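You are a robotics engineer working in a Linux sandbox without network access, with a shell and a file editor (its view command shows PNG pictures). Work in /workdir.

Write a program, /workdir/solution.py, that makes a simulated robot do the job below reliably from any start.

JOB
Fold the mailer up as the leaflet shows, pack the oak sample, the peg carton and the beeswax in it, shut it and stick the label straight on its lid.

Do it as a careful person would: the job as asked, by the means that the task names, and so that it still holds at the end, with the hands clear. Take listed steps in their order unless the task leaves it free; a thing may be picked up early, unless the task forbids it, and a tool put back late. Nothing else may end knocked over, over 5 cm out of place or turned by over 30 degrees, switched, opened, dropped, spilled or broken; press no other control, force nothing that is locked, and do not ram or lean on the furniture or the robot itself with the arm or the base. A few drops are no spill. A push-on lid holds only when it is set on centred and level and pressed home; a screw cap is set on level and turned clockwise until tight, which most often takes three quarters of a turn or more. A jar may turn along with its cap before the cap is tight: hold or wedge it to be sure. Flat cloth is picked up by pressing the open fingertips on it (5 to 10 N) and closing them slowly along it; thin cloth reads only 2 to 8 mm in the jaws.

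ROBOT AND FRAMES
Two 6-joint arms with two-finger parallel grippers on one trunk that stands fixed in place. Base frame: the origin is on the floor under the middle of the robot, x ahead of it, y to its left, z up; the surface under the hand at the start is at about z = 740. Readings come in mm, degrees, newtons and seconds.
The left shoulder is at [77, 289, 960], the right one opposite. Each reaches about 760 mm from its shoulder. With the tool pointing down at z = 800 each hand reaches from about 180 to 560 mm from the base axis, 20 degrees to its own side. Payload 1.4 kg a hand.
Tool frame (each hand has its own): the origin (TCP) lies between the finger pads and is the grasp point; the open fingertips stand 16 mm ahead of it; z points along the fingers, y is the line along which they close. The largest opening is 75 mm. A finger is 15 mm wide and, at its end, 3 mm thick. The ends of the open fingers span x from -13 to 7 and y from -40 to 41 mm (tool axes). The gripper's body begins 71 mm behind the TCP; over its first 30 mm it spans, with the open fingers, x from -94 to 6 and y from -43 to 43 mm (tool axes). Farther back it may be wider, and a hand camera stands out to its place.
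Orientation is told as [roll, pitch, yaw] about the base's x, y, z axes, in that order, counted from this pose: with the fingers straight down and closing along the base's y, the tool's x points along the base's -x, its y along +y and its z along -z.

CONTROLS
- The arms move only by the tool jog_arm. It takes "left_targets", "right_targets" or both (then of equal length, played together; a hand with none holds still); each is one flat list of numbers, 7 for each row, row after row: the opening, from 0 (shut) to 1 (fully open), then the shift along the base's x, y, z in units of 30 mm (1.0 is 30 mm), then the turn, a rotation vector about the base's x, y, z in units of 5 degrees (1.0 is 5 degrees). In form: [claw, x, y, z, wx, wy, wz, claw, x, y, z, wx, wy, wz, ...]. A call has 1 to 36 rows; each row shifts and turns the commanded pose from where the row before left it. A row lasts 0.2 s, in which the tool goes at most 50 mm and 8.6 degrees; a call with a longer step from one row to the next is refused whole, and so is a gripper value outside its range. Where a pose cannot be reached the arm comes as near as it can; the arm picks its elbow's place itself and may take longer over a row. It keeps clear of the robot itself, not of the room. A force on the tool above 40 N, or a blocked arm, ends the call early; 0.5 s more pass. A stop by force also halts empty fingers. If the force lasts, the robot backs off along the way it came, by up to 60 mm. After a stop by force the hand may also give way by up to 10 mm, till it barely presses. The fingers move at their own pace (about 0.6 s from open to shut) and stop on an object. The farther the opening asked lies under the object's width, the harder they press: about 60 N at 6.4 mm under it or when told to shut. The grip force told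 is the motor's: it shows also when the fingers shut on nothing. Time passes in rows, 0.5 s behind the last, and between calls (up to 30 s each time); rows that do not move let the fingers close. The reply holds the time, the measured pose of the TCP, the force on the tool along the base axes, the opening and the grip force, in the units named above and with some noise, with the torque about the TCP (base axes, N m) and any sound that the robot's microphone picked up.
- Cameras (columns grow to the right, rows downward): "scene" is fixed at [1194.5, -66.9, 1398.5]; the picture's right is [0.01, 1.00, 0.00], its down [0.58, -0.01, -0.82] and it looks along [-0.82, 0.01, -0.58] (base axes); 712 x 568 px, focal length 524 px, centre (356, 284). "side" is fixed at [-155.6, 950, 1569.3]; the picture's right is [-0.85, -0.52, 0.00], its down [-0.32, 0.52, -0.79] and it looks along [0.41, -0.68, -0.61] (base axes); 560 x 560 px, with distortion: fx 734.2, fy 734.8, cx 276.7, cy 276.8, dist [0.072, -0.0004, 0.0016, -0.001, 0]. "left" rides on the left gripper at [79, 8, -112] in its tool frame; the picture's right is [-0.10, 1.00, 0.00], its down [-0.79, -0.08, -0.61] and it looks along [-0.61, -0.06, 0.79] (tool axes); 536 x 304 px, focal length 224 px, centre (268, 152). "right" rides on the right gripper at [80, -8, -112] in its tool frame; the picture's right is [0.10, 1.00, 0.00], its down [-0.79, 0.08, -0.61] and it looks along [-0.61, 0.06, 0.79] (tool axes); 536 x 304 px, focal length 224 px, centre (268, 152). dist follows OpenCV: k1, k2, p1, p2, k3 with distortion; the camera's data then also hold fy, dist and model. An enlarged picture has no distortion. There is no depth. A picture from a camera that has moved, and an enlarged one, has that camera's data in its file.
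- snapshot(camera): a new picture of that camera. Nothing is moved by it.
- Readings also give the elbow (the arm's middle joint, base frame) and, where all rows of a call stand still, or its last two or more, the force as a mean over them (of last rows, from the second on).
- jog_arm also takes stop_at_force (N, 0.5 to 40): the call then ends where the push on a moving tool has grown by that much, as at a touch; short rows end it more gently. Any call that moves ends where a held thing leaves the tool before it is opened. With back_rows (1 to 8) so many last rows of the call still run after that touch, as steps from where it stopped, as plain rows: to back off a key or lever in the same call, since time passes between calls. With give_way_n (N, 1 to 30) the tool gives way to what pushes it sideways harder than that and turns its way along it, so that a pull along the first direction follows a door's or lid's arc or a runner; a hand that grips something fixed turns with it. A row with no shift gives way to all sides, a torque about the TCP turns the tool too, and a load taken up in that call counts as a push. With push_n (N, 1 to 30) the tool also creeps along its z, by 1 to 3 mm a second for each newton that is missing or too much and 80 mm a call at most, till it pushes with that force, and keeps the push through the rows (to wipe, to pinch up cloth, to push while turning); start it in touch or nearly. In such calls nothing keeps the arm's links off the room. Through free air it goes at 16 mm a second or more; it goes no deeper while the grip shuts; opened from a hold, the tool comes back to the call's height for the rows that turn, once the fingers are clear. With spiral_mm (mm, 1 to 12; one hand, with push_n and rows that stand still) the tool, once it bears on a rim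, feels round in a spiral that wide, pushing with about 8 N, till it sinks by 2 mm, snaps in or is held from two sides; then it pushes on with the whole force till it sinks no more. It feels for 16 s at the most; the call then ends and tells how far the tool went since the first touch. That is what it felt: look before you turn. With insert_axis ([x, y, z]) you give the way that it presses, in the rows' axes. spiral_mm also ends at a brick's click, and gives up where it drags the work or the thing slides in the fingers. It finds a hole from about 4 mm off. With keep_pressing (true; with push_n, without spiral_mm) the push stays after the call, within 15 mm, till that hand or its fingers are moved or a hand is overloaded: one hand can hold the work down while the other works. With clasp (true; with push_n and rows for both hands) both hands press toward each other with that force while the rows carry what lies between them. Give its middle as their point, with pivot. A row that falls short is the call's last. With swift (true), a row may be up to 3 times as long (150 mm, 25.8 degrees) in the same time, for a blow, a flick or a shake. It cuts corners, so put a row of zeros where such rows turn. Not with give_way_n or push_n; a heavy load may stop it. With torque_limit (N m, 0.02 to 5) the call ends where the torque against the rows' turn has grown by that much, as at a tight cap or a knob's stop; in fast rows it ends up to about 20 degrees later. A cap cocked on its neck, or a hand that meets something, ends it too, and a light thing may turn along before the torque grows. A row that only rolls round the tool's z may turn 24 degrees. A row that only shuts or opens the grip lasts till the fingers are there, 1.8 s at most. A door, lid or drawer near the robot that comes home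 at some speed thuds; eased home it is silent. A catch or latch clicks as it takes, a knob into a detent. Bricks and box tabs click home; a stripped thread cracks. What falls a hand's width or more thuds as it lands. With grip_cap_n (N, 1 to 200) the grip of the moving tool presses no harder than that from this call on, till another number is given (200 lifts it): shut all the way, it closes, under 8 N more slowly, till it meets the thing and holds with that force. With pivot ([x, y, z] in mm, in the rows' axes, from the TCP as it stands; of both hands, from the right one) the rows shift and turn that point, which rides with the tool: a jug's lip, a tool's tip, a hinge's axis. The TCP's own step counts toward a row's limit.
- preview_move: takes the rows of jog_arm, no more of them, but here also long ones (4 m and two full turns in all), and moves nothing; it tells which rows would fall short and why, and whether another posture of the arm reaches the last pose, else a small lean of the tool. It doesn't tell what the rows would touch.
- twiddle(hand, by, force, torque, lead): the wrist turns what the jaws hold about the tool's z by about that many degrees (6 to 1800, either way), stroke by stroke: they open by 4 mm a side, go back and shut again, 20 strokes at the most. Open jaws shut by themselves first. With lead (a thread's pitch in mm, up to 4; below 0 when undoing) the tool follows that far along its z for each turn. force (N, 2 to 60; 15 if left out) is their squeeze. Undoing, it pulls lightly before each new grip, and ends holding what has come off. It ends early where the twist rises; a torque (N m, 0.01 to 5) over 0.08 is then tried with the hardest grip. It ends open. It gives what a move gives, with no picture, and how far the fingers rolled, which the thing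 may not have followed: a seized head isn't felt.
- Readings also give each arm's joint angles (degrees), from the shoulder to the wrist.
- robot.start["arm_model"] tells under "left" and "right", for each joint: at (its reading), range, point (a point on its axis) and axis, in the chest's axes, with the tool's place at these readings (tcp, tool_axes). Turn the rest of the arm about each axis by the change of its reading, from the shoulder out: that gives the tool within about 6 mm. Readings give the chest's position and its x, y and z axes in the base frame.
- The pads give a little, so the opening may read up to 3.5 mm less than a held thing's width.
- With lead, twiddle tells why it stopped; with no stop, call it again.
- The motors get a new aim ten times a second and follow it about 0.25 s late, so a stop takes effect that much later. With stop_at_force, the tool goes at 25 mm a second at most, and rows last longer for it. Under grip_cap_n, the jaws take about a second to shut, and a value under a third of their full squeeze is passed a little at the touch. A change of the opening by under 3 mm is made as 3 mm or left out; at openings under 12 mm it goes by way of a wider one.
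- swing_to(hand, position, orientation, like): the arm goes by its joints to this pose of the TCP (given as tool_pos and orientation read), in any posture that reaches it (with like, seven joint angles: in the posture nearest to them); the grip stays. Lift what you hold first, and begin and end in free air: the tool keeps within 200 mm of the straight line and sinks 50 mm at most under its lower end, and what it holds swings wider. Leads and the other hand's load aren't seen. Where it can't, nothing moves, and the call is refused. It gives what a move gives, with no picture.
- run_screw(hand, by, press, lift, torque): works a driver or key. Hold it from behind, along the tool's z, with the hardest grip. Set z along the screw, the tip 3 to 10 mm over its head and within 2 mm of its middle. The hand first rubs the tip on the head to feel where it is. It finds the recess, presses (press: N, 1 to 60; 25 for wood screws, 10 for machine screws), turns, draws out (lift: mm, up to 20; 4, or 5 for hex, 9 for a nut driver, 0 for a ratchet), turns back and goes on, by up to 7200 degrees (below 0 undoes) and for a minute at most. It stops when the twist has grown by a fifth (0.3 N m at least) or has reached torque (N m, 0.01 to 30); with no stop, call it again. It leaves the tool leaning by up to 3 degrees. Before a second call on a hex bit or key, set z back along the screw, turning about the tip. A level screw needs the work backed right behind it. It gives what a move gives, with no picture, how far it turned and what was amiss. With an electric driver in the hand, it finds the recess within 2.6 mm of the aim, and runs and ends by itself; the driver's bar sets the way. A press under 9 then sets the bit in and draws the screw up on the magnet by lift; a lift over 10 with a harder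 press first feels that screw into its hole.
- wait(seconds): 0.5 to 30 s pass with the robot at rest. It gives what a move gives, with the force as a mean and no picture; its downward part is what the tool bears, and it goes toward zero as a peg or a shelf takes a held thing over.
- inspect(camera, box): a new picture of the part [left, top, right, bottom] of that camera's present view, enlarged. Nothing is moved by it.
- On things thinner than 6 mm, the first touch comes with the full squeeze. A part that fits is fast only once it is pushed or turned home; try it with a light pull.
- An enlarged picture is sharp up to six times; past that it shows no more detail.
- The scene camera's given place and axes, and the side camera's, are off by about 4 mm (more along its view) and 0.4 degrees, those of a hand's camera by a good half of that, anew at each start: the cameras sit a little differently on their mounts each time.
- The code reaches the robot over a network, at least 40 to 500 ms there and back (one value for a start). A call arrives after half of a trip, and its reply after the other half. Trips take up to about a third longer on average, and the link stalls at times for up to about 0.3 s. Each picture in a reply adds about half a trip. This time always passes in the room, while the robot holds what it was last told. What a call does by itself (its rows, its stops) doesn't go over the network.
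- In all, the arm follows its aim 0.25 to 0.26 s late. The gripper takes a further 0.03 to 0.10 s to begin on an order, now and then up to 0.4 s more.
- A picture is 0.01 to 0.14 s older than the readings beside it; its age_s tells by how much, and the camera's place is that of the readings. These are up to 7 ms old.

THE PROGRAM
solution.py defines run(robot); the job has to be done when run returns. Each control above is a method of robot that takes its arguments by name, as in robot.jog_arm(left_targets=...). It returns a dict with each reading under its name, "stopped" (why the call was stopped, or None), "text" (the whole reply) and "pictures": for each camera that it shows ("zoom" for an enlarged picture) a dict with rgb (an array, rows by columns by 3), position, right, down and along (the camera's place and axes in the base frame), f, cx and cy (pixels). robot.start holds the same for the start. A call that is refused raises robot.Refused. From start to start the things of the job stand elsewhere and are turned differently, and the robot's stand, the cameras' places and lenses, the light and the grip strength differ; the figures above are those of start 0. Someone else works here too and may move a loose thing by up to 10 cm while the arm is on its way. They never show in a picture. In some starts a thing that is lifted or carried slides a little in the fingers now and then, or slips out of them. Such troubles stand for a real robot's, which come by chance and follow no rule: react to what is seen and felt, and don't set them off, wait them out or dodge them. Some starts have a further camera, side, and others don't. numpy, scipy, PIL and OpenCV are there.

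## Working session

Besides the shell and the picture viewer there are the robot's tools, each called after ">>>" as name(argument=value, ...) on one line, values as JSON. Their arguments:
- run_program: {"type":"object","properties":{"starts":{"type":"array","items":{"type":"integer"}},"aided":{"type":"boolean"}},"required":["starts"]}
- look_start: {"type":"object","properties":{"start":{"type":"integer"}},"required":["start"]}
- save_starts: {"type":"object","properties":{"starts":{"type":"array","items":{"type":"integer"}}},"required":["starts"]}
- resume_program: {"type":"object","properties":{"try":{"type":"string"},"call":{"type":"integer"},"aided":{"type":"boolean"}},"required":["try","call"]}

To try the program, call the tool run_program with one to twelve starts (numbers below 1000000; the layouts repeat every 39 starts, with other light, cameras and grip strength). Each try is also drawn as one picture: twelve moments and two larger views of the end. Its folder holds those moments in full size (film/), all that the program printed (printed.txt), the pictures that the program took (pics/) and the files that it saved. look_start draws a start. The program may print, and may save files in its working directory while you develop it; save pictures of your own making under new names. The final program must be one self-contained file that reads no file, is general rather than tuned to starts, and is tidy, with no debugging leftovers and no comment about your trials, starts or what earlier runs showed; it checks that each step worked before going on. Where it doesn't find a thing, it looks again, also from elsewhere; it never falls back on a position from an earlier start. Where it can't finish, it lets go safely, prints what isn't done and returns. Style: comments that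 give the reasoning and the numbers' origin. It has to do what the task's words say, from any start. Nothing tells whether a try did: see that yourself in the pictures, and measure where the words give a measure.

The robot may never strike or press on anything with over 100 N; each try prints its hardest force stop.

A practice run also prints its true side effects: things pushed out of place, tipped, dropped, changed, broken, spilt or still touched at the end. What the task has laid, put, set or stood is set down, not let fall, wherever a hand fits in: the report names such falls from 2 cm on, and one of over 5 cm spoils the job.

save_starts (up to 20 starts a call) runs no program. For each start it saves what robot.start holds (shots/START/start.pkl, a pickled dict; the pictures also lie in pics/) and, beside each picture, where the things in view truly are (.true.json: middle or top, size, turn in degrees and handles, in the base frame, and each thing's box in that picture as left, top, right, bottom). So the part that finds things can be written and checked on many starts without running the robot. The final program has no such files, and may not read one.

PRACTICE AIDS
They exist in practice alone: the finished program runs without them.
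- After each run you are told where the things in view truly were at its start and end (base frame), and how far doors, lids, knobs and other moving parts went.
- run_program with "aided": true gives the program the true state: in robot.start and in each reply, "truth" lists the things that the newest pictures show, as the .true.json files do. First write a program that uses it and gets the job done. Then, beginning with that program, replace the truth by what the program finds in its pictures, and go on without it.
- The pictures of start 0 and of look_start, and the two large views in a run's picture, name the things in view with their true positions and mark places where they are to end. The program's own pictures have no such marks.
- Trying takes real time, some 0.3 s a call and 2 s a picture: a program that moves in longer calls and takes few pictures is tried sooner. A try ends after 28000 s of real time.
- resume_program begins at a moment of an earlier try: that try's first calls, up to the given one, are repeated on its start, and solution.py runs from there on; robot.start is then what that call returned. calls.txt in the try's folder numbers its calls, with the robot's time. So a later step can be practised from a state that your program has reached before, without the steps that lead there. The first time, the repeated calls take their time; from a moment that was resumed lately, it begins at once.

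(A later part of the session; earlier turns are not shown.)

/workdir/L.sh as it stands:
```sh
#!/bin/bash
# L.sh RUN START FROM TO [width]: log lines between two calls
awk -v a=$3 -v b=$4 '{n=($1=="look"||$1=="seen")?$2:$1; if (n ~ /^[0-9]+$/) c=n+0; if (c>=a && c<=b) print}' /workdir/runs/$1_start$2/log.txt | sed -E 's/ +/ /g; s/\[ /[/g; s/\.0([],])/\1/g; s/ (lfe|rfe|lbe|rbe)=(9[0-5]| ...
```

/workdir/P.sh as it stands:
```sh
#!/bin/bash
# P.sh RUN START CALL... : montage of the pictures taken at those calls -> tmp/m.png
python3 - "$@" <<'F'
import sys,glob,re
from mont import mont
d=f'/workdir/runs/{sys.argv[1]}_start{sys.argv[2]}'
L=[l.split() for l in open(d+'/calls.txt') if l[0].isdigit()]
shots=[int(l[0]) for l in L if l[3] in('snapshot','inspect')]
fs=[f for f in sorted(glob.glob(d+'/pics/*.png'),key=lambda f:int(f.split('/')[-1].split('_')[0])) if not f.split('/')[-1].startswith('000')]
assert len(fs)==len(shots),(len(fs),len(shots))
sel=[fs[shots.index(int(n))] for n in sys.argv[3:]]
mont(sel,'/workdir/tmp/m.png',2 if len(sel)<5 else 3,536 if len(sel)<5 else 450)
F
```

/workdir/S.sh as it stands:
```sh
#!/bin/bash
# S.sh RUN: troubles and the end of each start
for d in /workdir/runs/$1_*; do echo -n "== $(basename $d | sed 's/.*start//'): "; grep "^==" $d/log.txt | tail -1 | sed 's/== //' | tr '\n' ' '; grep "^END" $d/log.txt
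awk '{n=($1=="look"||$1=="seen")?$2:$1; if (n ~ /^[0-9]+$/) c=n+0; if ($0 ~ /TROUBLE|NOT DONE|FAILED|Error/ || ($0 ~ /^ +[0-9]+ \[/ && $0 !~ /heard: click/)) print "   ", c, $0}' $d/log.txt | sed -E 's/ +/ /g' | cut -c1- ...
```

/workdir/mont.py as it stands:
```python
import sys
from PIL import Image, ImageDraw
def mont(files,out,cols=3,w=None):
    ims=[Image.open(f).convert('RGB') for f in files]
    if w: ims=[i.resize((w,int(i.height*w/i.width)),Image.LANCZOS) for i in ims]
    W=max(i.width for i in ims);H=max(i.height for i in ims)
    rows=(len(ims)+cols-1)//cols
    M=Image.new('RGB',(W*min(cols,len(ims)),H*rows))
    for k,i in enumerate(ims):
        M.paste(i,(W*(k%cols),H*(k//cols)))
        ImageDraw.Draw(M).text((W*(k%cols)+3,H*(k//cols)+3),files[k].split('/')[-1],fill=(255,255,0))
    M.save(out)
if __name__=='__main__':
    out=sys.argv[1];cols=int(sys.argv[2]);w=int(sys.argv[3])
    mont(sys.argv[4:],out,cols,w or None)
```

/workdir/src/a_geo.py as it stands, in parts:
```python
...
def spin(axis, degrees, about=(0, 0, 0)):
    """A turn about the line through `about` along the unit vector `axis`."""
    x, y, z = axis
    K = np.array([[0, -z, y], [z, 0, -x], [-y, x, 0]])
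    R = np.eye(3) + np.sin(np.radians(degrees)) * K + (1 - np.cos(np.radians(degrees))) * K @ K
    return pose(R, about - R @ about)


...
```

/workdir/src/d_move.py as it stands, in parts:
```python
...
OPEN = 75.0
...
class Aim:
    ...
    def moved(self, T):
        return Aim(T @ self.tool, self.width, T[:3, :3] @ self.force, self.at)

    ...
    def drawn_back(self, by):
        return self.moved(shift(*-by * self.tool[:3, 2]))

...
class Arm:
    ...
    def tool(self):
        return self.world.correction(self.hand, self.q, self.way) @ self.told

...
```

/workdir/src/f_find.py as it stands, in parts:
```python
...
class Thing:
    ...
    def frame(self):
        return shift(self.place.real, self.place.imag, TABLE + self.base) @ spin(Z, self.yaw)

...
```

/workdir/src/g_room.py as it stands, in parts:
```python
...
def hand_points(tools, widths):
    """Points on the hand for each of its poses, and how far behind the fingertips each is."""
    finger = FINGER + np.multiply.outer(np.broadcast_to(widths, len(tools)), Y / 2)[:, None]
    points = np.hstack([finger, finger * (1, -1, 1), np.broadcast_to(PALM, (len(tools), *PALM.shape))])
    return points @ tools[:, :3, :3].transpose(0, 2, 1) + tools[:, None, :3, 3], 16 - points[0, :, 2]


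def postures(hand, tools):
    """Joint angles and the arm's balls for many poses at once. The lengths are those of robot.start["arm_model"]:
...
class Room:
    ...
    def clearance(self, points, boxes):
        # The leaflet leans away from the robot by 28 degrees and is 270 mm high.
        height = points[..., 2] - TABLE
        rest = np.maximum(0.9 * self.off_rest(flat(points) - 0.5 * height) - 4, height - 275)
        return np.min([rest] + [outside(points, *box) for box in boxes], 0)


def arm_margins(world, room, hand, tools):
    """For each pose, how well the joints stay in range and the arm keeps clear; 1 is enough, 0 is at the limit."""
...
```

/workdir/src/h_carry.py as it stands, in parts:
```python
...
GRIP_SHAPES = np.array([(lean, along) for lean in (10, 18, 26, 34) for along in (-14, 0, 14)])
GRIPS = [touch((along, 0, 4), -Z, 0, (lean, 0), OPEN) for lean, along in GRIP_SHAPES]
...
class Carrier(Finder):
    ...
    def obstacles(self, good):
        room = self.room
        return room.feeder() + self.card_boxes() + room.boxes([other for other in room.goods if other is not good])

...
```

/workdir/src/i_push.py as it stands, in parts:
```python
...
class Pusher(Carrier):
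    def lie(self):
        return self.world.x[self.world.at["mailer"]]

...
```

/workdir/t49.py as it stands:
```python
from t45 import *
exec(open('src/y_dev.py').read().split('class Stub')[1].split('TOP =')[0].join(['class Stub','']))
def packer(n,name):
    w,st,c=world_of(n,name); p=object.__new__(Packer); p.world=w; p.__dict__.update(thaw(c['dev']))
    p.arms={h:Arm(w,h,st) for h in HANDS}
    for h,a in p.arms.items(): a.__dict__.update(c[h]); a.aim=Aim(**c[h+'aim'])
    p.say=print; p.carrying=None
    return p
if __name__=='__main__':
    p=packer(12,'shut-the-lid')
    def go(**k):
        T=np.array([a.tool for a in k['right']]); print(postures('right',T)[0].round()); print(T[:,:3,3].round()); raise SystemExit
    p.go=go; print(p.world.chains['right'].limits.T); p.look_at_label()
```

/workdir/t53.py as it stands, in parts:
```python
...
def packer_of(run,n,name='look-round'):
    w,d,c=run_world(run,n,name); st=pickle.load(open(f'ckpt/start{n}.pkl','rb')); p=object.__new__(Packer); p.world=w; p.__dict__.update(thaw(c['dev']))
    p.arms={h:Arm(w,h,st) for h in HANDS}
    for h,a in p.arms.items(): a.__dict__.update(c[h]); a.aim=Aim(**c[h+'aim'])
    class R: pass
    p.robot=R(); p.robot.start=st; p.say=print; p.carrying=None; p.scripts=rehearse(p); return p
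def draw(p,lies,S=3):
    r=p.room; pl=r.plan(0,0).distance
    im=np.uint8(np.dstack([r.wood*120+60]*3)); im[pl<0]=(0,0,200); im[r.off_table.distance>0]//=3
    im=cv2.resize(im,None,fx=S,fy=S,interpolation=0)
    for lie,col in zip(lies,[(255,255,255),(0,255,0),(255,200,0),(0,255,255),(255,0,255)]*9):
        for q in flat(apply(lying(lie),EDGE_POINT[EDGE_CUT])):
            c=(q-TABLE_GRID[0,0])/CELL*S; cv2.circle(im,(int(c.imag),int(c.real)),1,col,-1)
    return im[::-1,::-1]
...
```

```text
truly, at the start (base frame, mm): mailer middle [364.0, -29.0, 741.0], turned -107.0 degrees; oak sample middle [562.0, 394.0, 748.0], turned 106.0 degrees; mailer inside top [368.0, -31.0, 743.0], turned -107.0 degrees; peg carton middle [557.0, 202.0, 748.0], turned 115.0 degrees; beeswax middle [416.0, 364.0, 748.0], turned -51.0 degrees; label middle [429.0, -370.0, 815.0], turned -117.0 degrees; mailer right outer wall middle [327.0, -152.0, 741.0], turned to -0.0 degrees (shut 90.0, open 0.0); mailer right front ear middle [243.0, -114.0, 741.0], turned to -0.0 degrees (shut 90.0, open 0.0); mailer right wall top middle [317.0, -188.0, 741.0], turned to 0.0 degrees (shut 90.0, open 0.0); mailer front wall middle [275.0, -3.0, 741.0], turned to 0.0 degrees (shut 90.0, open 0.0); mailer right back ear middle [419.0, -167.0, 741.0], turned to 0.0 degrees (shut 90.0, open 0.0); mailer right inner wall middle [306.0, -224.0, 741.0], turned to 0.0 degrees (shut 90.0, open 0.0); mailer left front ear middle [310.0, 108.0, 741.0], turned to -0.0 degrees (shut 90.0, open 0.0); mailer back wall middle [454.0, -56.0, 741.0], turned to -0.0 degrees (shut 90.0, open 0.0); mailer left wall top middle [412.0, 129.0, 741.0], turned to 0.0 degrees (shut 90.0, open 0.0); mailer left outer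 wall middle [401.0, 93.0, 741.0], turned to -0.0 degrees (shut 90.0, open 0.0)
truly, at the end (base frame, mm): mailer middle [396.0, -9.0, 741.0], turned -88.0 degrees; oak sample middle [393.0, -5.0, 751.0], turned 93.0 degrees; mailer inside top [400.0, -9.0, 743.0], turned -88.0 degrees; peg carton middle [396.0, -18.0, 767.0], turned 93.0 degrees; beeswax middle [395.0, -8.0, 783.0], turned -60.0 degrees; label middle [398.0, -30.0, 810.0], turned -87.0 degrees; mailer right wall top middle [399.0, -99.0, 811.0], turned to 89.9 degrees (shut 90.0, open 0.0); mailer left wall top middle [392.0, 81.0, 811.0], turned to 82.4 degrees (shut 90.0, open 0.0); mailer right outer wall middle [400.0, -102.0, 776.0], turned to 89.6 degrees (shut 90.0, open 0.0); mailer left outer wall middle [392.0, 85.0, 776.0], turned to 89.7 degrees (shut 90.0, open 0.0); mailer right inner wall middle [399.0, -95.0, 777.0], turned to 89.5 degrees (shut 90.0, open 0.0); mailer right front ear middle [367.0, -100.0, 775.0], turned to 89.5 degrees (shut 90.0, open 0.0); mailer right back ear middle [431.0, -98.0, 774.0], turned to 89.5 degrees (shut 90.0, open 0.0); mailer right lid wing middle [400.0, -89.0, 783.0], turned to 94.9 degrees (shut 90.0, open 0.0); mailer left front ear middle [359.0, 80.0, 775.0], turned to 89.8 degrees (shut 90.0, open 0.0); mailer left inner wall middle [392.0, 77.0, 777.0], turned to 96.9 degrees (shut 90.0, open 0.0)
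truly, parts that move: mailer right outer wall turns from 90 (shut) to 0 (open) degrees: -0 at the start, -3.6 to 90.4 on the way, 89.6 at the end; mailer right front ear turns from 90 (shut) to 0 (open) degrees: -0 at the start, -0 to 172 on the way, 89.5 at the end; mailer right wall top turns from 90 (shut) to 0 (open) degrees: 0 at the start, -0.6 to 98.3 on the way, 89.9 at the end; mailer front wall turns from 90 (shut) to 0 (open) degrees: 0 at the start, -0.9 to 92.3 on the way, 89.3 at the end; mailer right back ear turns from 90 (shut) to 0 (open) degrees: 0 at the start, 0 to 172 on the way, 89.5 at the end; mailer right inner wall turns from 90 (shut) to 0 (open) degrees: 0 at the start, -0.3 to 104.9 on the way, 89.5 at the end; mailer left front ear turns from 90 (shut) to 0 (open) degrees: -0 at the start, -0 to 172 on the way, 89.8 at the end; mailer back wall turns from 90 (shut) to 0 (open) degrees: -0 at the start, -0.2 to 92.3 on the way, 91.1 at the end

start 22: the program ran to its end; ended at 1059 s after 672 calls; force stops 0; side effects: none; picture: runs/062_start22/film.png
truly, at the start (base frame, mm): mailer middle [420.0, -109.0, 741.0], turned -68.0 degrees; oak sample middle [579.0, 243.0, 748.0], turned 108.0 degrees; mailer inside top [424.0, -107.0, 743.0], turned -68.0 degrees; peg carton middle [527.0, 339.0, 748.0], turned 176.0 degrees; beeswax middle [416.0, 220.0, 748.0], turned 131.0 degrees; label middle [598.0, -356.0, 815.0], turned -127.0 degrees; mailer front wall middle [334.0, -144.0, 741.0], turned to 0.0 degrees (shut 90.0, open 0.0); mailer left front ear middle [291.0, -36.0, 741.0], turned to -0.0 degrees (shut 90.0, open 0.0); mailer left outer wall middle [372.0, 10.0, 741.0], turned to -0.0 degrees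 (shut 90.0, open 0.0); mailer left wall top middle [358.0, 45.0, 741.0], turned to 0.0 degrees (shut 90.0, open 0.0); mailer right front ear middle [379.0, -251.0, 741.0], turned to -0.0 degrees (shut 90.0, open 0.0); mailer left inner wall middle [344.0, 79.0, 741.0], turned to 0.0 degrees (shut 90.0, open 0.0); mailer back wall middle [507.0, -73.0, 741.0], turned to -0.0 degrees (shut 90.0, open 0.0); mailer right outer wall middle [468.0, -227.0, 741.0], turned to -0.0 degrees (shut 90.0, open 0.0); mailer left back ear middle [462.0, 34.0, 741.0], turned to 0.0 degrees (shut 90.0, open 0.0); mailer right wall top middle [483.0, -262.0, 741.0], turned to 0.0 degrees (shut 90.0, open 0.0)
truly, at the end (base frame, mm): mailer middle [394.0, -1.0, 741.0], turned -84.0 degrees; mailer inside top [398.0, -1.0, 743.0], turned -84.0 degrees; label middle [598.0, -356.0, 815.0], turned -127.0 degrees; mailer left wall top middle [384.0, 89.0, 811.0], turned to 80.5 degrees (shut 90.0, open 0.0); mailer right wall top middle [404.0, -91.0, 811.0], turned to 81.8 degrees (shut 90.0, open 0.0); mailer left outer wall middle [384.0, 92.0, 776.0], turned to 89.7 degrees (shut 90.0, open 0.0); mailer right outer wall middle [405.0, -94.0, 776.0], turned to 89.7 degrees (shut 90.0, open 0.0); mailer left front ear middle [351.0, 85.0, 775.0], turned to 89.5 degrees (shut 90.0, open 0.0); mailer left inner wall middle [385.0, 85.0, 778.0], turned to 98.8 degrees (shut 90.0, open 0.0); mailer right front ear middle [371.0, -94.0, 775.0], turned to 89.5 degrees (shut 90.0, open 0.0); mailer left lid wing middle [387.0, 79.0, 783.0], turned to 93.9 degrees (shut 90.0, open 0.0); mailer right inner wall middle [404.0, -87.0, 777.0], turned to 97.5 degrees (shut 90.0, open 0.0); mailer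 left back ear middle [416.0, 92.0, 774.0], turned to 89.5 degrees (shut 90.0, open 0.0); mailer right lid wing middle [404.0, -82.0, 783.0], turned to 92.0 degrees (shut 90.0, open 0.0); mailer lid middle [395.0, -1.0, 808.0], turned to 91.1 degrees (shut 90.0, open 0.0); mailer front wall middle [335.0, -8.0, 776.0], turned to 89.2 degrees (shut 90.0, open 0.0)
truly, parts that move: mailer front wall turns from 90 (shut) to 0 (open) degrees: 0 at the start, -1.6 to 92.3 on the way, 89.2 at the end; mailer left front ear turns from 90 (shut) to 0 (open) degrees: -0 at the start, -0 to 172 on the way, 89.5 at the end; mailer left outer wall turns from 90 (shut) to 0 (open) degrees: -0 at the start, -5.9 to 90.4 on the way, 89.7 at the end; mailer left wall top turns from 90 (shut) to 0 (open) degrees: 0 at the start, -1.7 to 98.1 on the way, 80.5 at the end; mailer right front ear turns from 90 (shut) to 0 (open) degrees: -0 at the start, -0 to 172 on the way, 89.5 at the end; mailer left inner wall turns from 90 (shut) to 0 (open) degrees: 0 at the start, -1.4 to 102 on the way, 98.8 at the end; mailer back wall turns from 90 (shut) to 0 (open) degrees: -0 at the start, -0.2 to 92.3 on the way, 91.1 at the end; mailer right outer wall turns from 90 (shut) to 0 (open) degrees: -0 at the start, -3.8 to 90.4 on the way, 89.7 at the end

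start 23: the program ran to its end; ended at 1234 s after 714 calls; force stops 0; side effects: care box on the floor; care wax on the floor; picture: runs/062_start23/film.png
truly, at the start (base frame, mm): mailer middle [463.0, -32.0, 741.0], turned -33.0 degrees; oak sample middle [539.0, 371.0, 748.0], turned -66.0 degrees; mailer inside top [465.0, -29.0, 743.0], turned -33.0 degrees; peg carton middle [343.0, 204.0, 748.0], turned 103.0 degrees; beeswax middle [426.0, 386.0, 748.0], turned -12.0 degrees; label middle [328.0, -346.0, 815.0], turned -69.0 degrees; mailer left front ear middle [315.0, -46.0, 741.0], turned to -0.0 degrees (shut 90.0, open 0.0); mailer front wall middle [412.0, -110.0, 741.0], turned to 0.0 degrees (shut 90.0, open 0.0); mailer left back ear middle [416.0, 108.0, 741.0], turned to 0.0 degrees (shut 90.0, open 0.0); mailer left inner wall middle [293.0, 79.0, 741.0], turned to 0.0 degrees (shut 90.0, open 0.0); mailer left lid wing middle [475.0, 182.0, 741.0], turned to 0.0 degrees (shut 90.0, open 0.0); mailer left outer wall middle [356.0, 38.0, 741.0], turned to -0.0 degrees (shut 90.0, open 0.0); mailer left wall top middle [325.0, 58.0, 741.0], turned to -0.0 degrees (shut 90.0, open 0.0); mailer right front ear middle [510.0, -173.0, 741.0], turned to -0.0 degrees (shut 90.0, open 0.0); label feeder middle [359.0, -335.0, 777.0], turned -69.0 degrees; mailer back wall middle [515.0, 46.0, 741.0], turned to -0.0 degrees (shut 90.0, open 0.0)
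truly, at the end (base frame, mm): label middle [411.0, 5.0, 740.0], turned -101.0 degrees; label feeder middle [359.0, -335.0, 777.0], turned -69.0 degrees; mailer leaflet middle [812.0, 364.0, 873.0], turned -89.0 degrees
truly, parts that move: mailer left front ear turns from 90 (shut) to 0 (open) degrees: -0 at the start, -0 to 172 on the way, 89.5 at the end; mailer front wall turns from 90 (shut) to 0 (open) degrees: 0 at the start, -0.9 to 92.3 on the way, 89.4 at the end; mailer left back ear turns from 90 (shut) to 0 (open) degrees: 0 at the start, 0 to 172 on the way, 89.5 at the end; mailer left inner wall turns from 90 (shut) to 0 (open) degrees: 0 at the start, -1.1 to 102.7 on the way, 92.8 at the end; mailer left lid wing turns from 90 (shut) to 0 (open) degrees: 0 at the start, 0 to 172 on the way, 94.5 at the end; mailer left outer wall turns from 90 (shut) to 0 (open) degrees: -0 at the start, -5.1 to 90.4 on the way, 89.6 at the end; mailer left wall top turns from 90 (shut) to 0 (open) degrees: -0 at the start, -1.5 to 98.1 on the way, 86.5 at the end; mailer right front ear turns from 90 (shut) to 0 (open) degrees: -0 at the start, -0 to 172 on the way, 89.5 at the end
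```

```bash
cd /workdir && cp -r src bak/src_062; sed -i 's/\$0 !~ \/heard: click\//$0 !~ \/heard: click\/ \&\& $0 !~ \/^ +[0-9]+ \\[\\(.stops so far\//' S.sh; ./S.sh 062 170 8; ./L.sh 062 23 660 720 190 | cut -c1-170
```

```text
== 13: stick the label done at call 674 t=1264 END 674 1263.9 cpu 37 wall 1894 MB 280
== 14: stick the label done at call 652 t=1220 END 652 1219.9 cpu 35 wall 1900 MB 310
== 15: stick the label done at call 606 t=1067 END 606 1066.9 cpu 30 wall 1679 MB 222
== 16: shut the lid done at call 613 t=918 END 674 1032.9 cpu 40 wall 1552 MB 221
 447 447 ["left hand out of reach, approached as far as the arm can: row 2 (row 2: the arm would meet the robot's body; short by 3.0 mm and 0.0 degrees)"]
 447 TROUBLE pack a pose was out of reach
 622 622 ["right hand out of reach, approached as far as the arm can: row 16 (row 16: the arm would meet the robot's body; short by 3.0 mm and 4.0 degrees)"]
 622 TROUBLE take the label a pose was out of reach
 637 637 ["right hand out of reach, approached as far as the arm can: row 16 (row 16: the arm would meet the robot's body; short by 2.0 mm and 3.0 degrees)"]
 637 TROUBLE take the label a pose was out of reach
 652 652 ["right hand out of reach, approached as far as the arm can: row 16 (row 16: the arm would meet the robot's body; short by 2.0 mm and 4.0 degrees)"]
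 652 TROUBLE take the label a pose was out of reach
== 17: bring the box done at call 430 t=722 END 470 773.7 cpu 31 wall 1188 MB 219
 439 TROUBLE pack no finger fits behind the oak sample
 447 TROUBLE pack no finger fits behind the oak sample
 456 TROUBLE pack no finger fits behind the oak sample
 464 TROUBLE pack no finger fits behind the oak sample
 470 FAILED pack 0 could not pack
== 18: stick the label done at call 621 t=1002 END 621 1002.1 cpu 33 wall 1599 MB 297
== 19: stick the label done at call 636 t=1188 END 636 1187.7 cpu 32 wall 1860 MB 293
== 21: stick the label done at call 644 t=1154 END 644 1153.7 cpu 31 wall 1767 MB 307
== 22: shut the lid done at call 559 t=854 END 672 1058.3 cpu 35 wall 1585 MB 221
 580 TROUBLE take the label the label is not in the jaws
 608 TROUBLE take the label the label is not in the jaws
 636 TROUBLE take the label the label is not in the jaws
 664 TROUBLE take the label the label is not in the jaws
 672 FAILED stick the label could not take the label
== 23: shut the lid done at call 638 t=1126 END 714 1229.7 cpu 51 wall 1895 MB 273
 665 665 ['right hand out of reach, approached as far as the arm can: row 3 (row 3: the arm would meet the other arm; short by 7.0 mm and 0.0 degrees)']
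 665 TROUBLE lay the label a pose was out of reach
 667 667 ['right hand out of reach, approached as far as the arm can: row 1 (row 1: the arm would meet the other arm; short by 8.0 mm and 1.0 degrees)']
 668 668 ['right hand out of reach, approached as far as the arm can: row 1 (row 1: the arm would meet the other arm; short by 8.0 mm and 1.0 degrees)']
 671 671 ['right hand out of reach, approached as far as the arm can: row 2 (row 2: the arm would meet the other arm; short by 7.0 mm and 5.0 degrees)']
 671 TROUBLE press the label on a pose was out of reach
 672 672 ['heard: thud, thud', ('heard', 'thud, thud')]
 673 673 ['right hand out of reach, approached as far as the arm can: row 1 (row 1: the arm would meet the other arm; short by 8.0 mm and 1.0 degrees)']
== 7: stick the label done at call 649 t=972 END 649 972.0 cpu 33 wall 1583 MB 221
== 9: stick the label done at call 660 t=1139 END 660 1138.6 cpu 33 wall 1773 MB 293
 488 TROUBLE pack the beeswax is not in the jaws
663 t=1179 label over: r [16 -10 146] err[0 -1 1] w0.3 g37 F[5 -2 0] M=389,8,741,-92,0 li=91 rwt=81 lwt=86 fw=89 low=90 riw=98 liw=93 llw=94 bw=91
 665 ['right hand out of reach, approached as far as the arm can: row 3 (row 3: the arm would meet the other arm; short by 7.0 mm and 0.0 degrees)']
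TROUBLE lay the label a pose was out of reach
 667 ['right hand out of reach, approached as far as the arm can: row 1 (row 1: the arm would meet the other arm; short by 8.0 mm and 1.0 degrees)']
 668 ['right hand out of reach, approached as far as the arm can: row 1 (row 1: the arm would meet the other arm; short by 8.0 mm and 1.0 degrees)']
 look 670 205/608 [391. 5.5 -91.4] fr=91 ba=89 li=90 tu=90 ro=90 rt=90 ri=90 rw=94 lbe=87 lo=91 lt=90 li=90 lw=95 | M=389,8,741,-92,0 li=91 tf=88 fw=89 rwt=81 rlw=95 lwt=
 671 ['right hand out of reach, approached as far as the arm can: row 2 (row 2: the arm would meet the other arm; short by 7.0 mm and 5.0 degrees)']
TROUBLE press the label on a pose was out of reach
 672 ['heard: thud, thud', ('heard', 'thud, thud')]
 673 ['right hand out of reach, approached as far as the arm can: row 1 (row 1: the arm would meet the other arm; short by 8.0 mm and 1.0 degrees)']
 674 ['left hand out of reach, approached as far as the arm can: row 1 (row 1: the arm would meet the other arm; short by 14.0 mm and 2.0 degrees)']
 675 ['right hand out of reach, approached as far as the arm can: row 1 (row 1: the arm would meet the other arm; short by 11.0 mm and 1.0 degrees)']
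 look 677 0/487 [403. -6.5 -96.6] fr=91 ba=89 li=90 tu=90 ro=90 rt=90 ri=90 rw=94 lbe=87 lo=91 lt=90 li=90 lw=95 | M=1034,1,1,-178,0 
 look 677 0/459 [416. -19.5 -98.6] fr=91 ba=89 li=90 tu=90 ro=90 rt=90 ri=90 rw=94 lbe=87 lo=91 lt=90 li=90 lw=95 | M=1034,1,1,-178,0 
 look 677 0/436 [451. -54.5 -93.6] fr=91 ba=89 li=90 tu=90 ro=90 rt=90 ri=90 rw=94 lbe=87 lo=91 lt=90 li=90 lw=95 | M=1034,1,1,-178,0 
 look 677 0/272 [511. -114.5 -82.9] fr=91 ba=89 li=90 tu=90 ro=90 rt=90 ri=90 rw=94 lbe=87 lo=91 lt=90 li=90 lw=95 | M=1034,1,1,-178,0 
 look 681 0/932 [403. -6.5 -95.7] fr=91 ba=89 li=90 tu=90 ro=90 rt=90 ri=90 rw=94 lbe=87 lo=91 lt=90 li=90 lw=95 | 
 look 681 0/1047 [416. -19.5 -100.4] fr=91 ba=89 li=90 tu=90 ro=90 rt=90 ri=90 rw=94 lbe=87 lo=91 lt=90 li=90 lw=95 | 
 look 681 0/1168 [446.7 -54.5 -106.4] fr=91 ba=89 li=90 tu=90 ro=90 rt=90 ri=90 rw=94 lbe=87 lo=91 lt=90 li=90 lw=95 | 
 look 681 0/843 [271. -114.5 -51.4] fr=91 ba=89 li=90 tu=90 ro=90 rt=90 ri=90 rw=94 lbe=87 lo=91 lt=90 li=90 lw=95 | 
 682 ['right hand out of reach, approached as far as the arm can: row 1 (row 1: the arm would meet the other arm; short by 7.0 mm and 1.0 degrees)']
TROUBLE press the label on a pose was out of reach
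 684 ['right hand out of reach, approached as far as the arm can: row 1 (row 1: the arm would meet the other arm; short by 9.0 mm and 1.0 degrees)']
 685 ['left hand out of reach, approached as far as the arm can: row 1 (row 1: the arm would meet the other arm; short by 16.0 mm and 2.0 degrees)']
 686 ['right hand out of reach, approached as far as the arm can: row 1 (row 1: the arm would meet the other arm; short by 9.0 mm and 1.0 degrees)']
 look 688 0/520 [403. -6.5 -96.6] fr=91 ba=89 li=90 tu=90 ro=90 rt=90 ri=90 rw=94 lbe=87 lo=91 lt=90 li=90 lw=95 | 
 look 688 0/536 [416. -19.5 -100.4] fr=91 ba=89 li=90 tu=90 ro=90 rt=90 ri=90 rw=94 lbe=87 lo=91 lt=90 li=90 lw=95 | 
 look 688 0/417 [451. -54.5 -89.3] fr=91 ba=89 li=90 tu=90 ro=90 rt=90 ri=90 rw=94 lbe=87 lo=91 lt=90 li=90 lw=95 | 
 look 688 0/265 [511. -114.5 -82.9] fr=91 ba=89 li=90 tu=90 ro=90 rt=90 ri=90 rw=94 lbe=87 lo=91 lt=90 li=90 lw=95 | 
 look 692 0/941 [403. -6.5 -95.7] fr=91 ba=89 li=90 tu=90 ro=90 rt=90 ri=90 rw=94 lbe=87 lo=91 lt=90 li=90 lw=95 | 
 look 692 0/1025 [416. -19.5 -100.4] fr=91 ba=89 li=90 tu=90 ro=90 rt=90 ri=90 rw=94 lbe=87 lo=91 lt=90 li=90 lw=95 | 
 look 692 0/1001 [446.7 -54.5 -89.3] fr=91 ba=89 li=90 tu=90 ro=90 rt=90 ri=90 rw=94 lbe=87 lo=91 lt=90 li=90 lw=95 | 
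 look 692 0/819 [271. -114.5 -51.4] fr=91 ba=89 li=90 tu=90 ro=90 rt=90 ri=90 rw=94 lbe=87 lo=91 lt=90 li=90 lw=95 | 
 693 ['right hand out of reach, approached as far as the arm can: row 1 (row 1: the arm would meet the other arm; short by 7.0 mm and 1.0 degrees)']
TROUBLE press the label on a pose was out of reach
 695 ['right hand out of reach, approached as far as the arm can: row 1 (row 1: the arm would meet the other arm; short by 10.0 mm and 1.0 degrees)']
 696 ['left hand out of reach, approached as far as the arm can: row 1 (row 1: the arm would meet the other arm; short by 18.0 mm and 2.0 degrees)']
 697 ['right hand out of reach, approached as far as the arm can: row 1 (row 1: the arm would meet the other arm; short by 5.0 mm and 0.0 degrees)']
 look 699 0/502 [403. -6.5 -96.6] fr=91 ba=89 li=90 tu=90 ro=90 rt=90 ri=90 rw=94 lbe=87 lo=91 lt=90 li=90 lw=95 | 
 look 699 0/483 [416. -19.5 -96.8] fr=91 ba=89 li=90 tu=90 ro=90 rt=90 ri=90 rw=94 lbe=87 lo=91 lt=90 li=90 lw=95 | 
 look 699 0/348 [451. -54.5 -89.3] fr=91 ba=89 li=90 tu=90 ro=90 rt=90 ri=90 rw=94 lbe=87 lo=91 lt=90 li=90 lw=95 | 
 look 699 0/252 [511. -114.5 -82.9] fr=91 ba=89 li=90 tu=90 ro=90 rt=90 ri=90 rw=94 lbe=87 lo=91 lt=90 li=90 lw=95 | 
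 look 703 0/916 [403. -6.5 -95.7] fr=91 ba=89 li=90 tu=90 ro=90 rt=90 ri=90 rw=94 lbe=87 lo=91 lt=90 li=90 lw=95 | 
 look 703 0/1008 [416. -19.5 -100.4] fr=91 ba=89 li=90 tu=90 ro=90 rt=90 ri=90 rw=94 lbe=87 lo=91 lt=90 li=90 lw=95 | 
 look 703 0/987 [416.7 -54.5 -97.9] fr=91 ba=89 li=90 tu=90 ro=90 rt=90 ri=90 rw=94 lbe=87 lo=91 lt=90 li=90 lw=95 | 
 look 703 0/809 [271. -114.5 -51.4] fr=91 ba=89 li=90 tu=90 ro=90 rt=90 ri=90 rw=94 lbe=87 lo=91 lt=90 li=90 lw=95 | 
 704 ['right hand out of reach, approached as far as the arm can: row 1 (row 1: the arm would meet the other arm; short by 7.0 mm and 1.0 degrees)']
TROUBLE press the label on a pose was out of reach
 705 ['left hand out of reach, approached as far as the arm can: row 1 (row 1: the arm would meet the other arm; short by 4.0 mm and 1.0 degrees)']
 706 ['right hand out of reach, approached as far as the arm can: row 1 (row 1: the arm would meet the other arm; short by 10.0 mm and 1.0 degrees)']
 707 ['left hand out of reach, approached as far as the arm can: row 1 (row 1: the arm would meet the other arm; short by 17.0 mm and 1.0 degrees)']
 708 ['right hand out of reach, approached as far as the arm can: row 1 (row 1: the arm would meet the other arm; short by 9.0 mm and 1.0 degrees)']
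 look 710 0/510 [403. -6.5 -97.4] fr=91 ba=89 li=90 tu=90 ro=90 rt=90 ri=90 rw=94 lbe=87 lo=91 lt=90 li=90 lw=95 | 
 look 710 0/488 [416. -19.5 -95. ] fr=91 ba=89 li=90 tu=90 ro=90 rt=90 ri=90 rw=94 lbe=87 lo=91 lt=90 li=90 lw=95 | 
 look 710 0/345 [451. -54.5 -89.3] fr=91 ba=89 li=90 tu=90 ro=90 rt=90 ri=90 rw=94 lbe=87 lo=91 lt=90 li=90 lw=95 | 
 look 710 0/252 [511. -114.5 -82.9] fr=91 ba=89 li=90 tu=90 ro=90 rt=90 ri=90 rw=94 lbe=87 lo=91 lt=90 li=90 lw=95 | 
 look 714 0/919 [403. -6.5 -95.7] fr=91 ba=89 li=90 tu=90 ro=90 rt=90 ri=90 rw=94 lbe=87 lo=91 lt=90 li=90 lw=95 | 
 look 714 0/966 [416. -19.5 -96.8] fr=91 ba=89 li=90 tu=90 ro=90 rt=90 ri=90 rw=94 lbe=87 lo=91 lt=90 li=90 lw=95 | 
 look 714 0/938 [416.7 -54.5 -95.7] fr=91 ba=89 li=90 tu=90 ro=90 rt=90 ri=90 rw=94 lbe=87 lo=91 lt=90 li=90 lw=95 | 
 look 714 0/805 [271. -114.5 -51.4] fr=91 ba=89 li=90 tu=90 ro=90 rt=90 ri=90 rw=94 lbe=87 lo=91 lt=90 li=90 lw=95 | 
FAILED stick the label could not press the label on
END 714 1229.7 cpu 51 wall 1895 MB 273
```

```bash
cd /workdir && awk '$1>=655 && $1<=676' runs/062_start23/calls.txt | tr '\n' ';'; ./L.sh 062 23 640 662 150 | cut -c1-130; python3 mont.py tmp/m.png 2 560 $(ls runs/062_start23/film/* | tail -2); ls runs/062_start23/film | tail -3; ./P.sh 062 23 669 670; cp tmp/m.png tmp/m2.png;  python3 mont.py tmp/m.png 2 560 $(ls runs/062_start23/film/* | tail -2)
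```

```text
655 1165.9 s jog_arm;656 1170.6 s jog_arm;657 1172.6 s jog_arm;658 1172.9 s snapshot;659 1173.3 s snapshot;660 1175.0 s jog_arm;661 1176.2 s jog_arm;662 1177.4 s jog_arm;663 1178.6 s jog_arm;664 1180.3 s jog_arm;665 1181.7 s jog_arm;666 1183.3 s jog_arm;667 1184.8 s jog_arm;668 1185.8 s jog_arm;669 1186.1 s snapshot;670 1186.6 s snapshot;671 1188.3 s jog_arm;672 1189.9 s jog_arm;673 1191.4 s jog_arm;674 1192.4 s jog_arm;675 1193.4 s jog_arm;676 1193.7 s snapshot; look 641 286/676 [391.3 4.4 -91.8] fr=91 ba=89 li=90 tu=90 ro=90 rt=90 ri=90 rw=94 lbe=87 lo=91 lt=90 li=90 lw=95 | M=389,8,741,-
 seen 646 label 0.68 332-349j 111 err 3.7 -3.1 0.0 z=815 tilt=0
label plan (np.float64(0.10051601528415577), np.float64(15.0), -1, np.int64(66), np.int64(45), 0)
653 t=1160 label pinched: r [360 -72 91] err[-1 1 5] w0.3 g37 F[1 2 0] M=389,8,741,-92,0 lwt=86 low=90 rwt=81 liw=93 row=90 llw=94
654 t=1164 label peeled: r [343 -34 179] err[-1 -1 4] w0.3 g36 F[0 2 -2] M=389,8,741,-92,0 lwt=86 low=90 rwt=81 liw=93 llw=94 row=
empty 34.2
 look 659 276/746 [390.7 5.6 -91.9] fr=91 ba=89 li=90 tu=90 ro=90 rt=90 ri=90 rw=94 lbe=87 lo=91 lt=90 li=90 lw=95 | M=389,8,741,-
09_1056s.png
10_1221s.png
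11_1234s.png
```

View /workdir/tmp/m2.png

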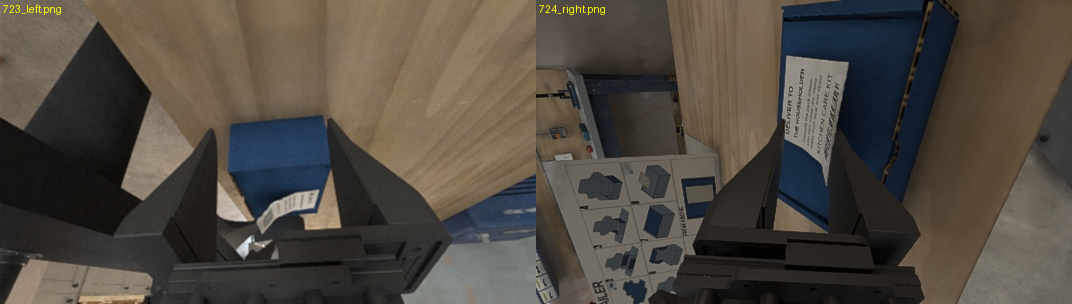

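View /workdir/tmp/m.png

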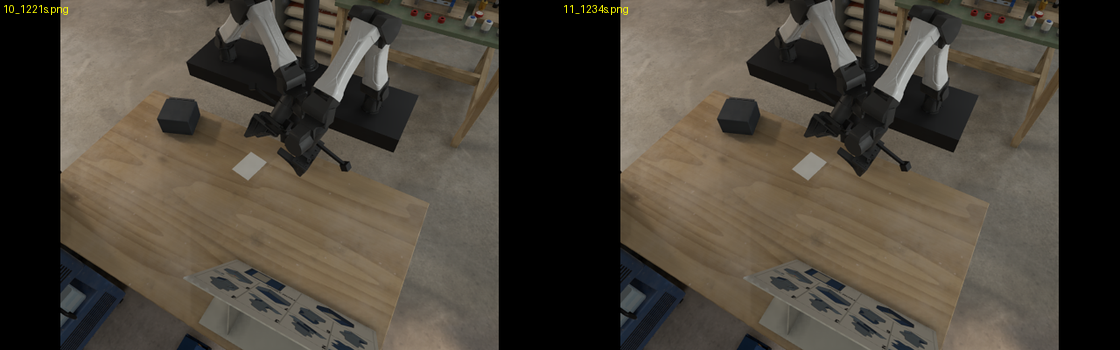

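```bash
cd /workdir && grep -h "out of reach, app" runs/*/log.txt runs/*/printed.txt | sed -E 's/^ *[0-9]+ //' | sed -E 's/[0-9.]+/N/g' | cut -c1-330 | sort | uniq -c | sort -rn | head -12; ./L.sh 062 16 440 449 150| cut -c1-150; ./L.sh 062 16 613 623 150| cut -c1-150;  ./L.sh 062 22 560 582 150| cut -c1-150; grep -h "^empty\|label peeled" runs/062_*/log.txt | grep -o "^empty.*\| w[0-9.]* g[0-9]*" | paste - - | tr '\n' ';'
```

```text
     24 ['right hand out of reach, approached as far as the arm can: row N (row N: the arm would meet the other arm; short by N mm and N degrees)']
     22 ["right hand out of reach, approached as far as the arm can: row N (row N: the arm would meet the robot's body; short by N mm and N degrees)"]
     17 ['left hand out of reach, approached as far as the arm can: row N (row N: the arm would meet the other arm; short by N mm and N degrees)']
     10 ["left hand out of reach, approached as far as the arm can: row N (row N: the arm would meet the robot's body; short by N mm and N degrees)"]
     10 TROUBLE None ["right hand out of reach, approached as far as the arm can: row N (row N: the arm would meet the robot's body; short by N mm and N degrees)"]
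      9 TROUBLE None ['right hand out of reach, approached as far as the arm can: row N (row N: the arm would meet the other arm; short by N mm and N degrees)']
      6    ['right hand out of reach, approached as far as the arm can: row N (row N: joint N at its end (N is at the shoulder); short by N mm and N degrees)']
      5 ['left hand out of reach, approached as far as the arm can: row N (row N: joint N at its end (N is at the shoulder); short by N mm and N degrees)']
      4 ["left hand out of reach, approached as far as the arm can: row N (row N: the arm would meet the robot's body; short by N mm and N degrees)", "right hand out of reach, approached as far as the arm can: row N (row N: the arm would meet the robot's body; short by N mm and N degrees)"]
      4 TROUBLE None ["left hand out of reach, approached as far as the arm can: row N (row N: the arm would meet the robot's body; short by N mm and N degrees)", "right hand out of reach, approached as far as the arm can: row N (row N: the arm would meet the robot's body; short by N mm and N degrees)"]
      4    ['left hand out of reach, approached as far as the arm can: row N (row N: joint N at its end (N is at the shoulder); short by N mm and N degrees)']
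      3 ['right hand out of reach, approached as far as the arm can: row N (row N: joint N at its end (N is at the shoulder); short by N mm and N degrees)']
 look 441 129/485 [388.8 4.6 -90.3] fr=89 ba=92 li=-34 ro=90 rt=90 ri=90 lo=90 lt=90 li=90 | M=391,2,741,-90,0 rwt=93 lwt=81 row=90 low=90 riw=86
 look 441 130/484 [388.8 4.7 -90.3] fr=89 ba=92 li=-34 ro=90 rt=90 ri=90 lo=90 lt=90 li=90 | M=391,2,741,-90,0 rwt=93 lwt=81 row=90 low=90 riw=86
 look 441 130/485 [388.8 4.6 -90.3] fr=89 ba=92 li=-34 ro=90 rt=90 ri=90 lo=90 lt=90 li=90 | M=391,2,741,-90,0 rwt=93 lwt=81 row=90 low=90 riw=86
 look 441 129/485 [388.8 4.7 -90.3] fr=89 ba=92 li=-34 ro=90 rt=90 ri=90 lo=90 lt=90 li=90 | M=391,2,741,-90,0 rwt=93 lwt=81 row=90 low=90 riw=86
 seen 444 peg carton 0.78 296+311j 39 err -5.4 -1.6 0.5 z=748 tilt=0
 seen 446 peg carton 0.70 295+311j 37 err -6.0 -2.0 -0.7 z=748 tilt=0
 447 ["left hand out of reach, approached as far as the arm can: row 2 (row 2: the arm would meet the robot's body; short by 3.0 mm and 0.0 degrees)"]
TROUBLE pack a pose was out of reach
 look 616 221/577 [384.8 6.2 -90.9] fr=89 ba=91 li=92 tu=90 ro=90 rt=90 ri=90 rw=97 lo=90 lt=90 li=90 lw=90 | M=389,4,741,-91,0 rwt=93 lwt=82 row=90 r
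 seen 621 label 0.70 279-396j 92 err -5.0 5.1 -0.4 z=815 tilt=0
label plan (np.float64(0.2909524070427174), np.float64(7.5), -1, np.int64(66), np.int64(45), 0)
 622 ["right hand out of reach, approached as far as the arm can: row 16 (row 16: the arm would meet the robot's body; short by 3.0 mm and 4.0 degrees
TROUBLE take the label a pose was out of reach
 look 562 322/659 [392.4 -2.2 -84. ] fr=90 ba=88 li=90 tu=90 ro=90 rt=90 ri=90 rw=85 lo=91 lt=90 li=90 lw=94 | M=394,-1,741,-84,0 lwt=80 rwt=82 low=90
 seen 567 label 0.80 599-357j 53 err 1.0 -0.8 0.0 z=815 tilt=0
label plan (np.float64(0.5773083208866466), np.float64(75.0), 1, np.int64(66), np.int64(50), 180)
579 t=891 label pinched: r [399 174 83] err[-6 -3 -5] w0.0 g0 F[-5 -3 4] M=394,-1,741,-84,0 lwt=80 low=90 liw=99 llw=94 li=91 rwt=82 row=90 fw=89 riw=
580 t=894 label peeled: r [362 148 164] err[-13 4 -11] w0.0 g0 F[0 0 -3] M=394,-1,741,-84,0 lwt=80 low=90 liw=99 llw=94 rwt=82 row=90 riw=98 rlw=92 li
empty 37.6
TROUBLE take the label the label is not in the jaws
 w0.0 g45	empty 34.9; w0.3 g40	empty 41.0; w0.4 g35	empty 38.5; w0.7 g0	empty 37.3; w0.3 g45	empty 38.3; w0.6 g0	empty 38.8; w0.0 g0	empty 37.6; w0.0 g42	empty 42.9; w0.0 g36	empty 40.4; w0.0 g36	empty 39.1; w0.3 g36	empty 34.2; w0.6 g1	empty 41.0; w0.3 g38	empty 36.1;
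```

```bash
cd /workdir && cat > t57.py <<'F'
from t53 import *
np.set_printoptions(precision=1,suppress=True,linewidth=200)
p=packer_of('062',17,'bring-the-box'); g=p.room.goods[0]; print([(x.place,x.yaw) for x in p.room.goods])
turns=np.array([spin(Z,t) for t in (0,180)])
for t in turns:
  for (lean,along),grip in zip(GRIP_SHAPES,GRIPS):
    out=[]
    for a in (grip,grip.drawn_back(100)):
        T=a.moved(g.frame()@t).tool[None]; pts=hand_points(T,OPEN)[0]
        out+=[arm_margins(p.world,p.room,'left',T).ravel(), round(p.room.clearance(pts,p.obstacles(g)).min(),1), postures('left',T)[0][0][2:].round()]
    if along==(-14 if t[0,0]>0 else 14): print(lean,along,*out)
a=draw(p,[p.lie()],2)
p=packer_of('062',22,'shut-the-lid'); b=draw(p,[p.lie()],2)
cv2.imwrite('tmp/m.png',np.vstack([a,b]))
F
export OMP_NUM_THREADS=1; python3 t57.py; python3 mont.py tmp/m2.png 2 600 shots/17/pics/000_scene.png shots/22/pics/000_scene.png
```

```text
[(np.complex128(659.9437672991934+307.72181974132786j), np.float64(-10.472103803503956)), (np.complex128(610.3802345970538+409.93419145269206j), np.float64(4.81048058518212)), (np.complex128(413.98735354974633+380.66993047917447j), np.float64(1.6629652033640383))]
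10 -14 [-33.9   6.9   7.8] 33.6 [-250.   91.   92.  168.] [-55.4   8.8   8.6] 78.8 [-423.  100.   92.  169.]
18 -14 [-57.2   5.2   7.7] 32.0 [-437.   98.   93.  169.] [-88.2   6.1   8.5] 46.4 [-685.  106.   93.  170.]
26 -14 [-81.4   3.5   7.7] 14.0 [-630.  105.   95.  170.] [-121.8    3.7    8.3] 17.6 [-954.  112.   94.  171.]
34 -14 [-105.7    1.8    7.5] -7.6 [-825.  112.   96.  171.] [-155.5    1.1    8.1] -18.4 [-1223.   118.    95.   172.]
10 14 [-31.5   6.4   7.8] 32.3 [-231.   71.   88.  -11.] [-31.3  10.2   8.7] 92.0 [-230.   81.   88.  -11.]
18 14 [-9.6  8.3  7.8] 31.7 [-56.  63.  86. -11.] [-1.9 12.9  8.8] 87.7 [  6.  74.  86. -12.]
26 14 [ 3.2 10.2  9.2] 30.8 [ 46.  38.  85. -11.] [ 5.3 15.5 10.9] 81.7 [ 63.  41.  84. -12.]
34 14 [ 5.8 11.9 10. ] 29.1 [ 67.  19.  83. -11.] [ 7.8 17.7 11.7] 74.1 [ 84.  22.  82. -12.]
```

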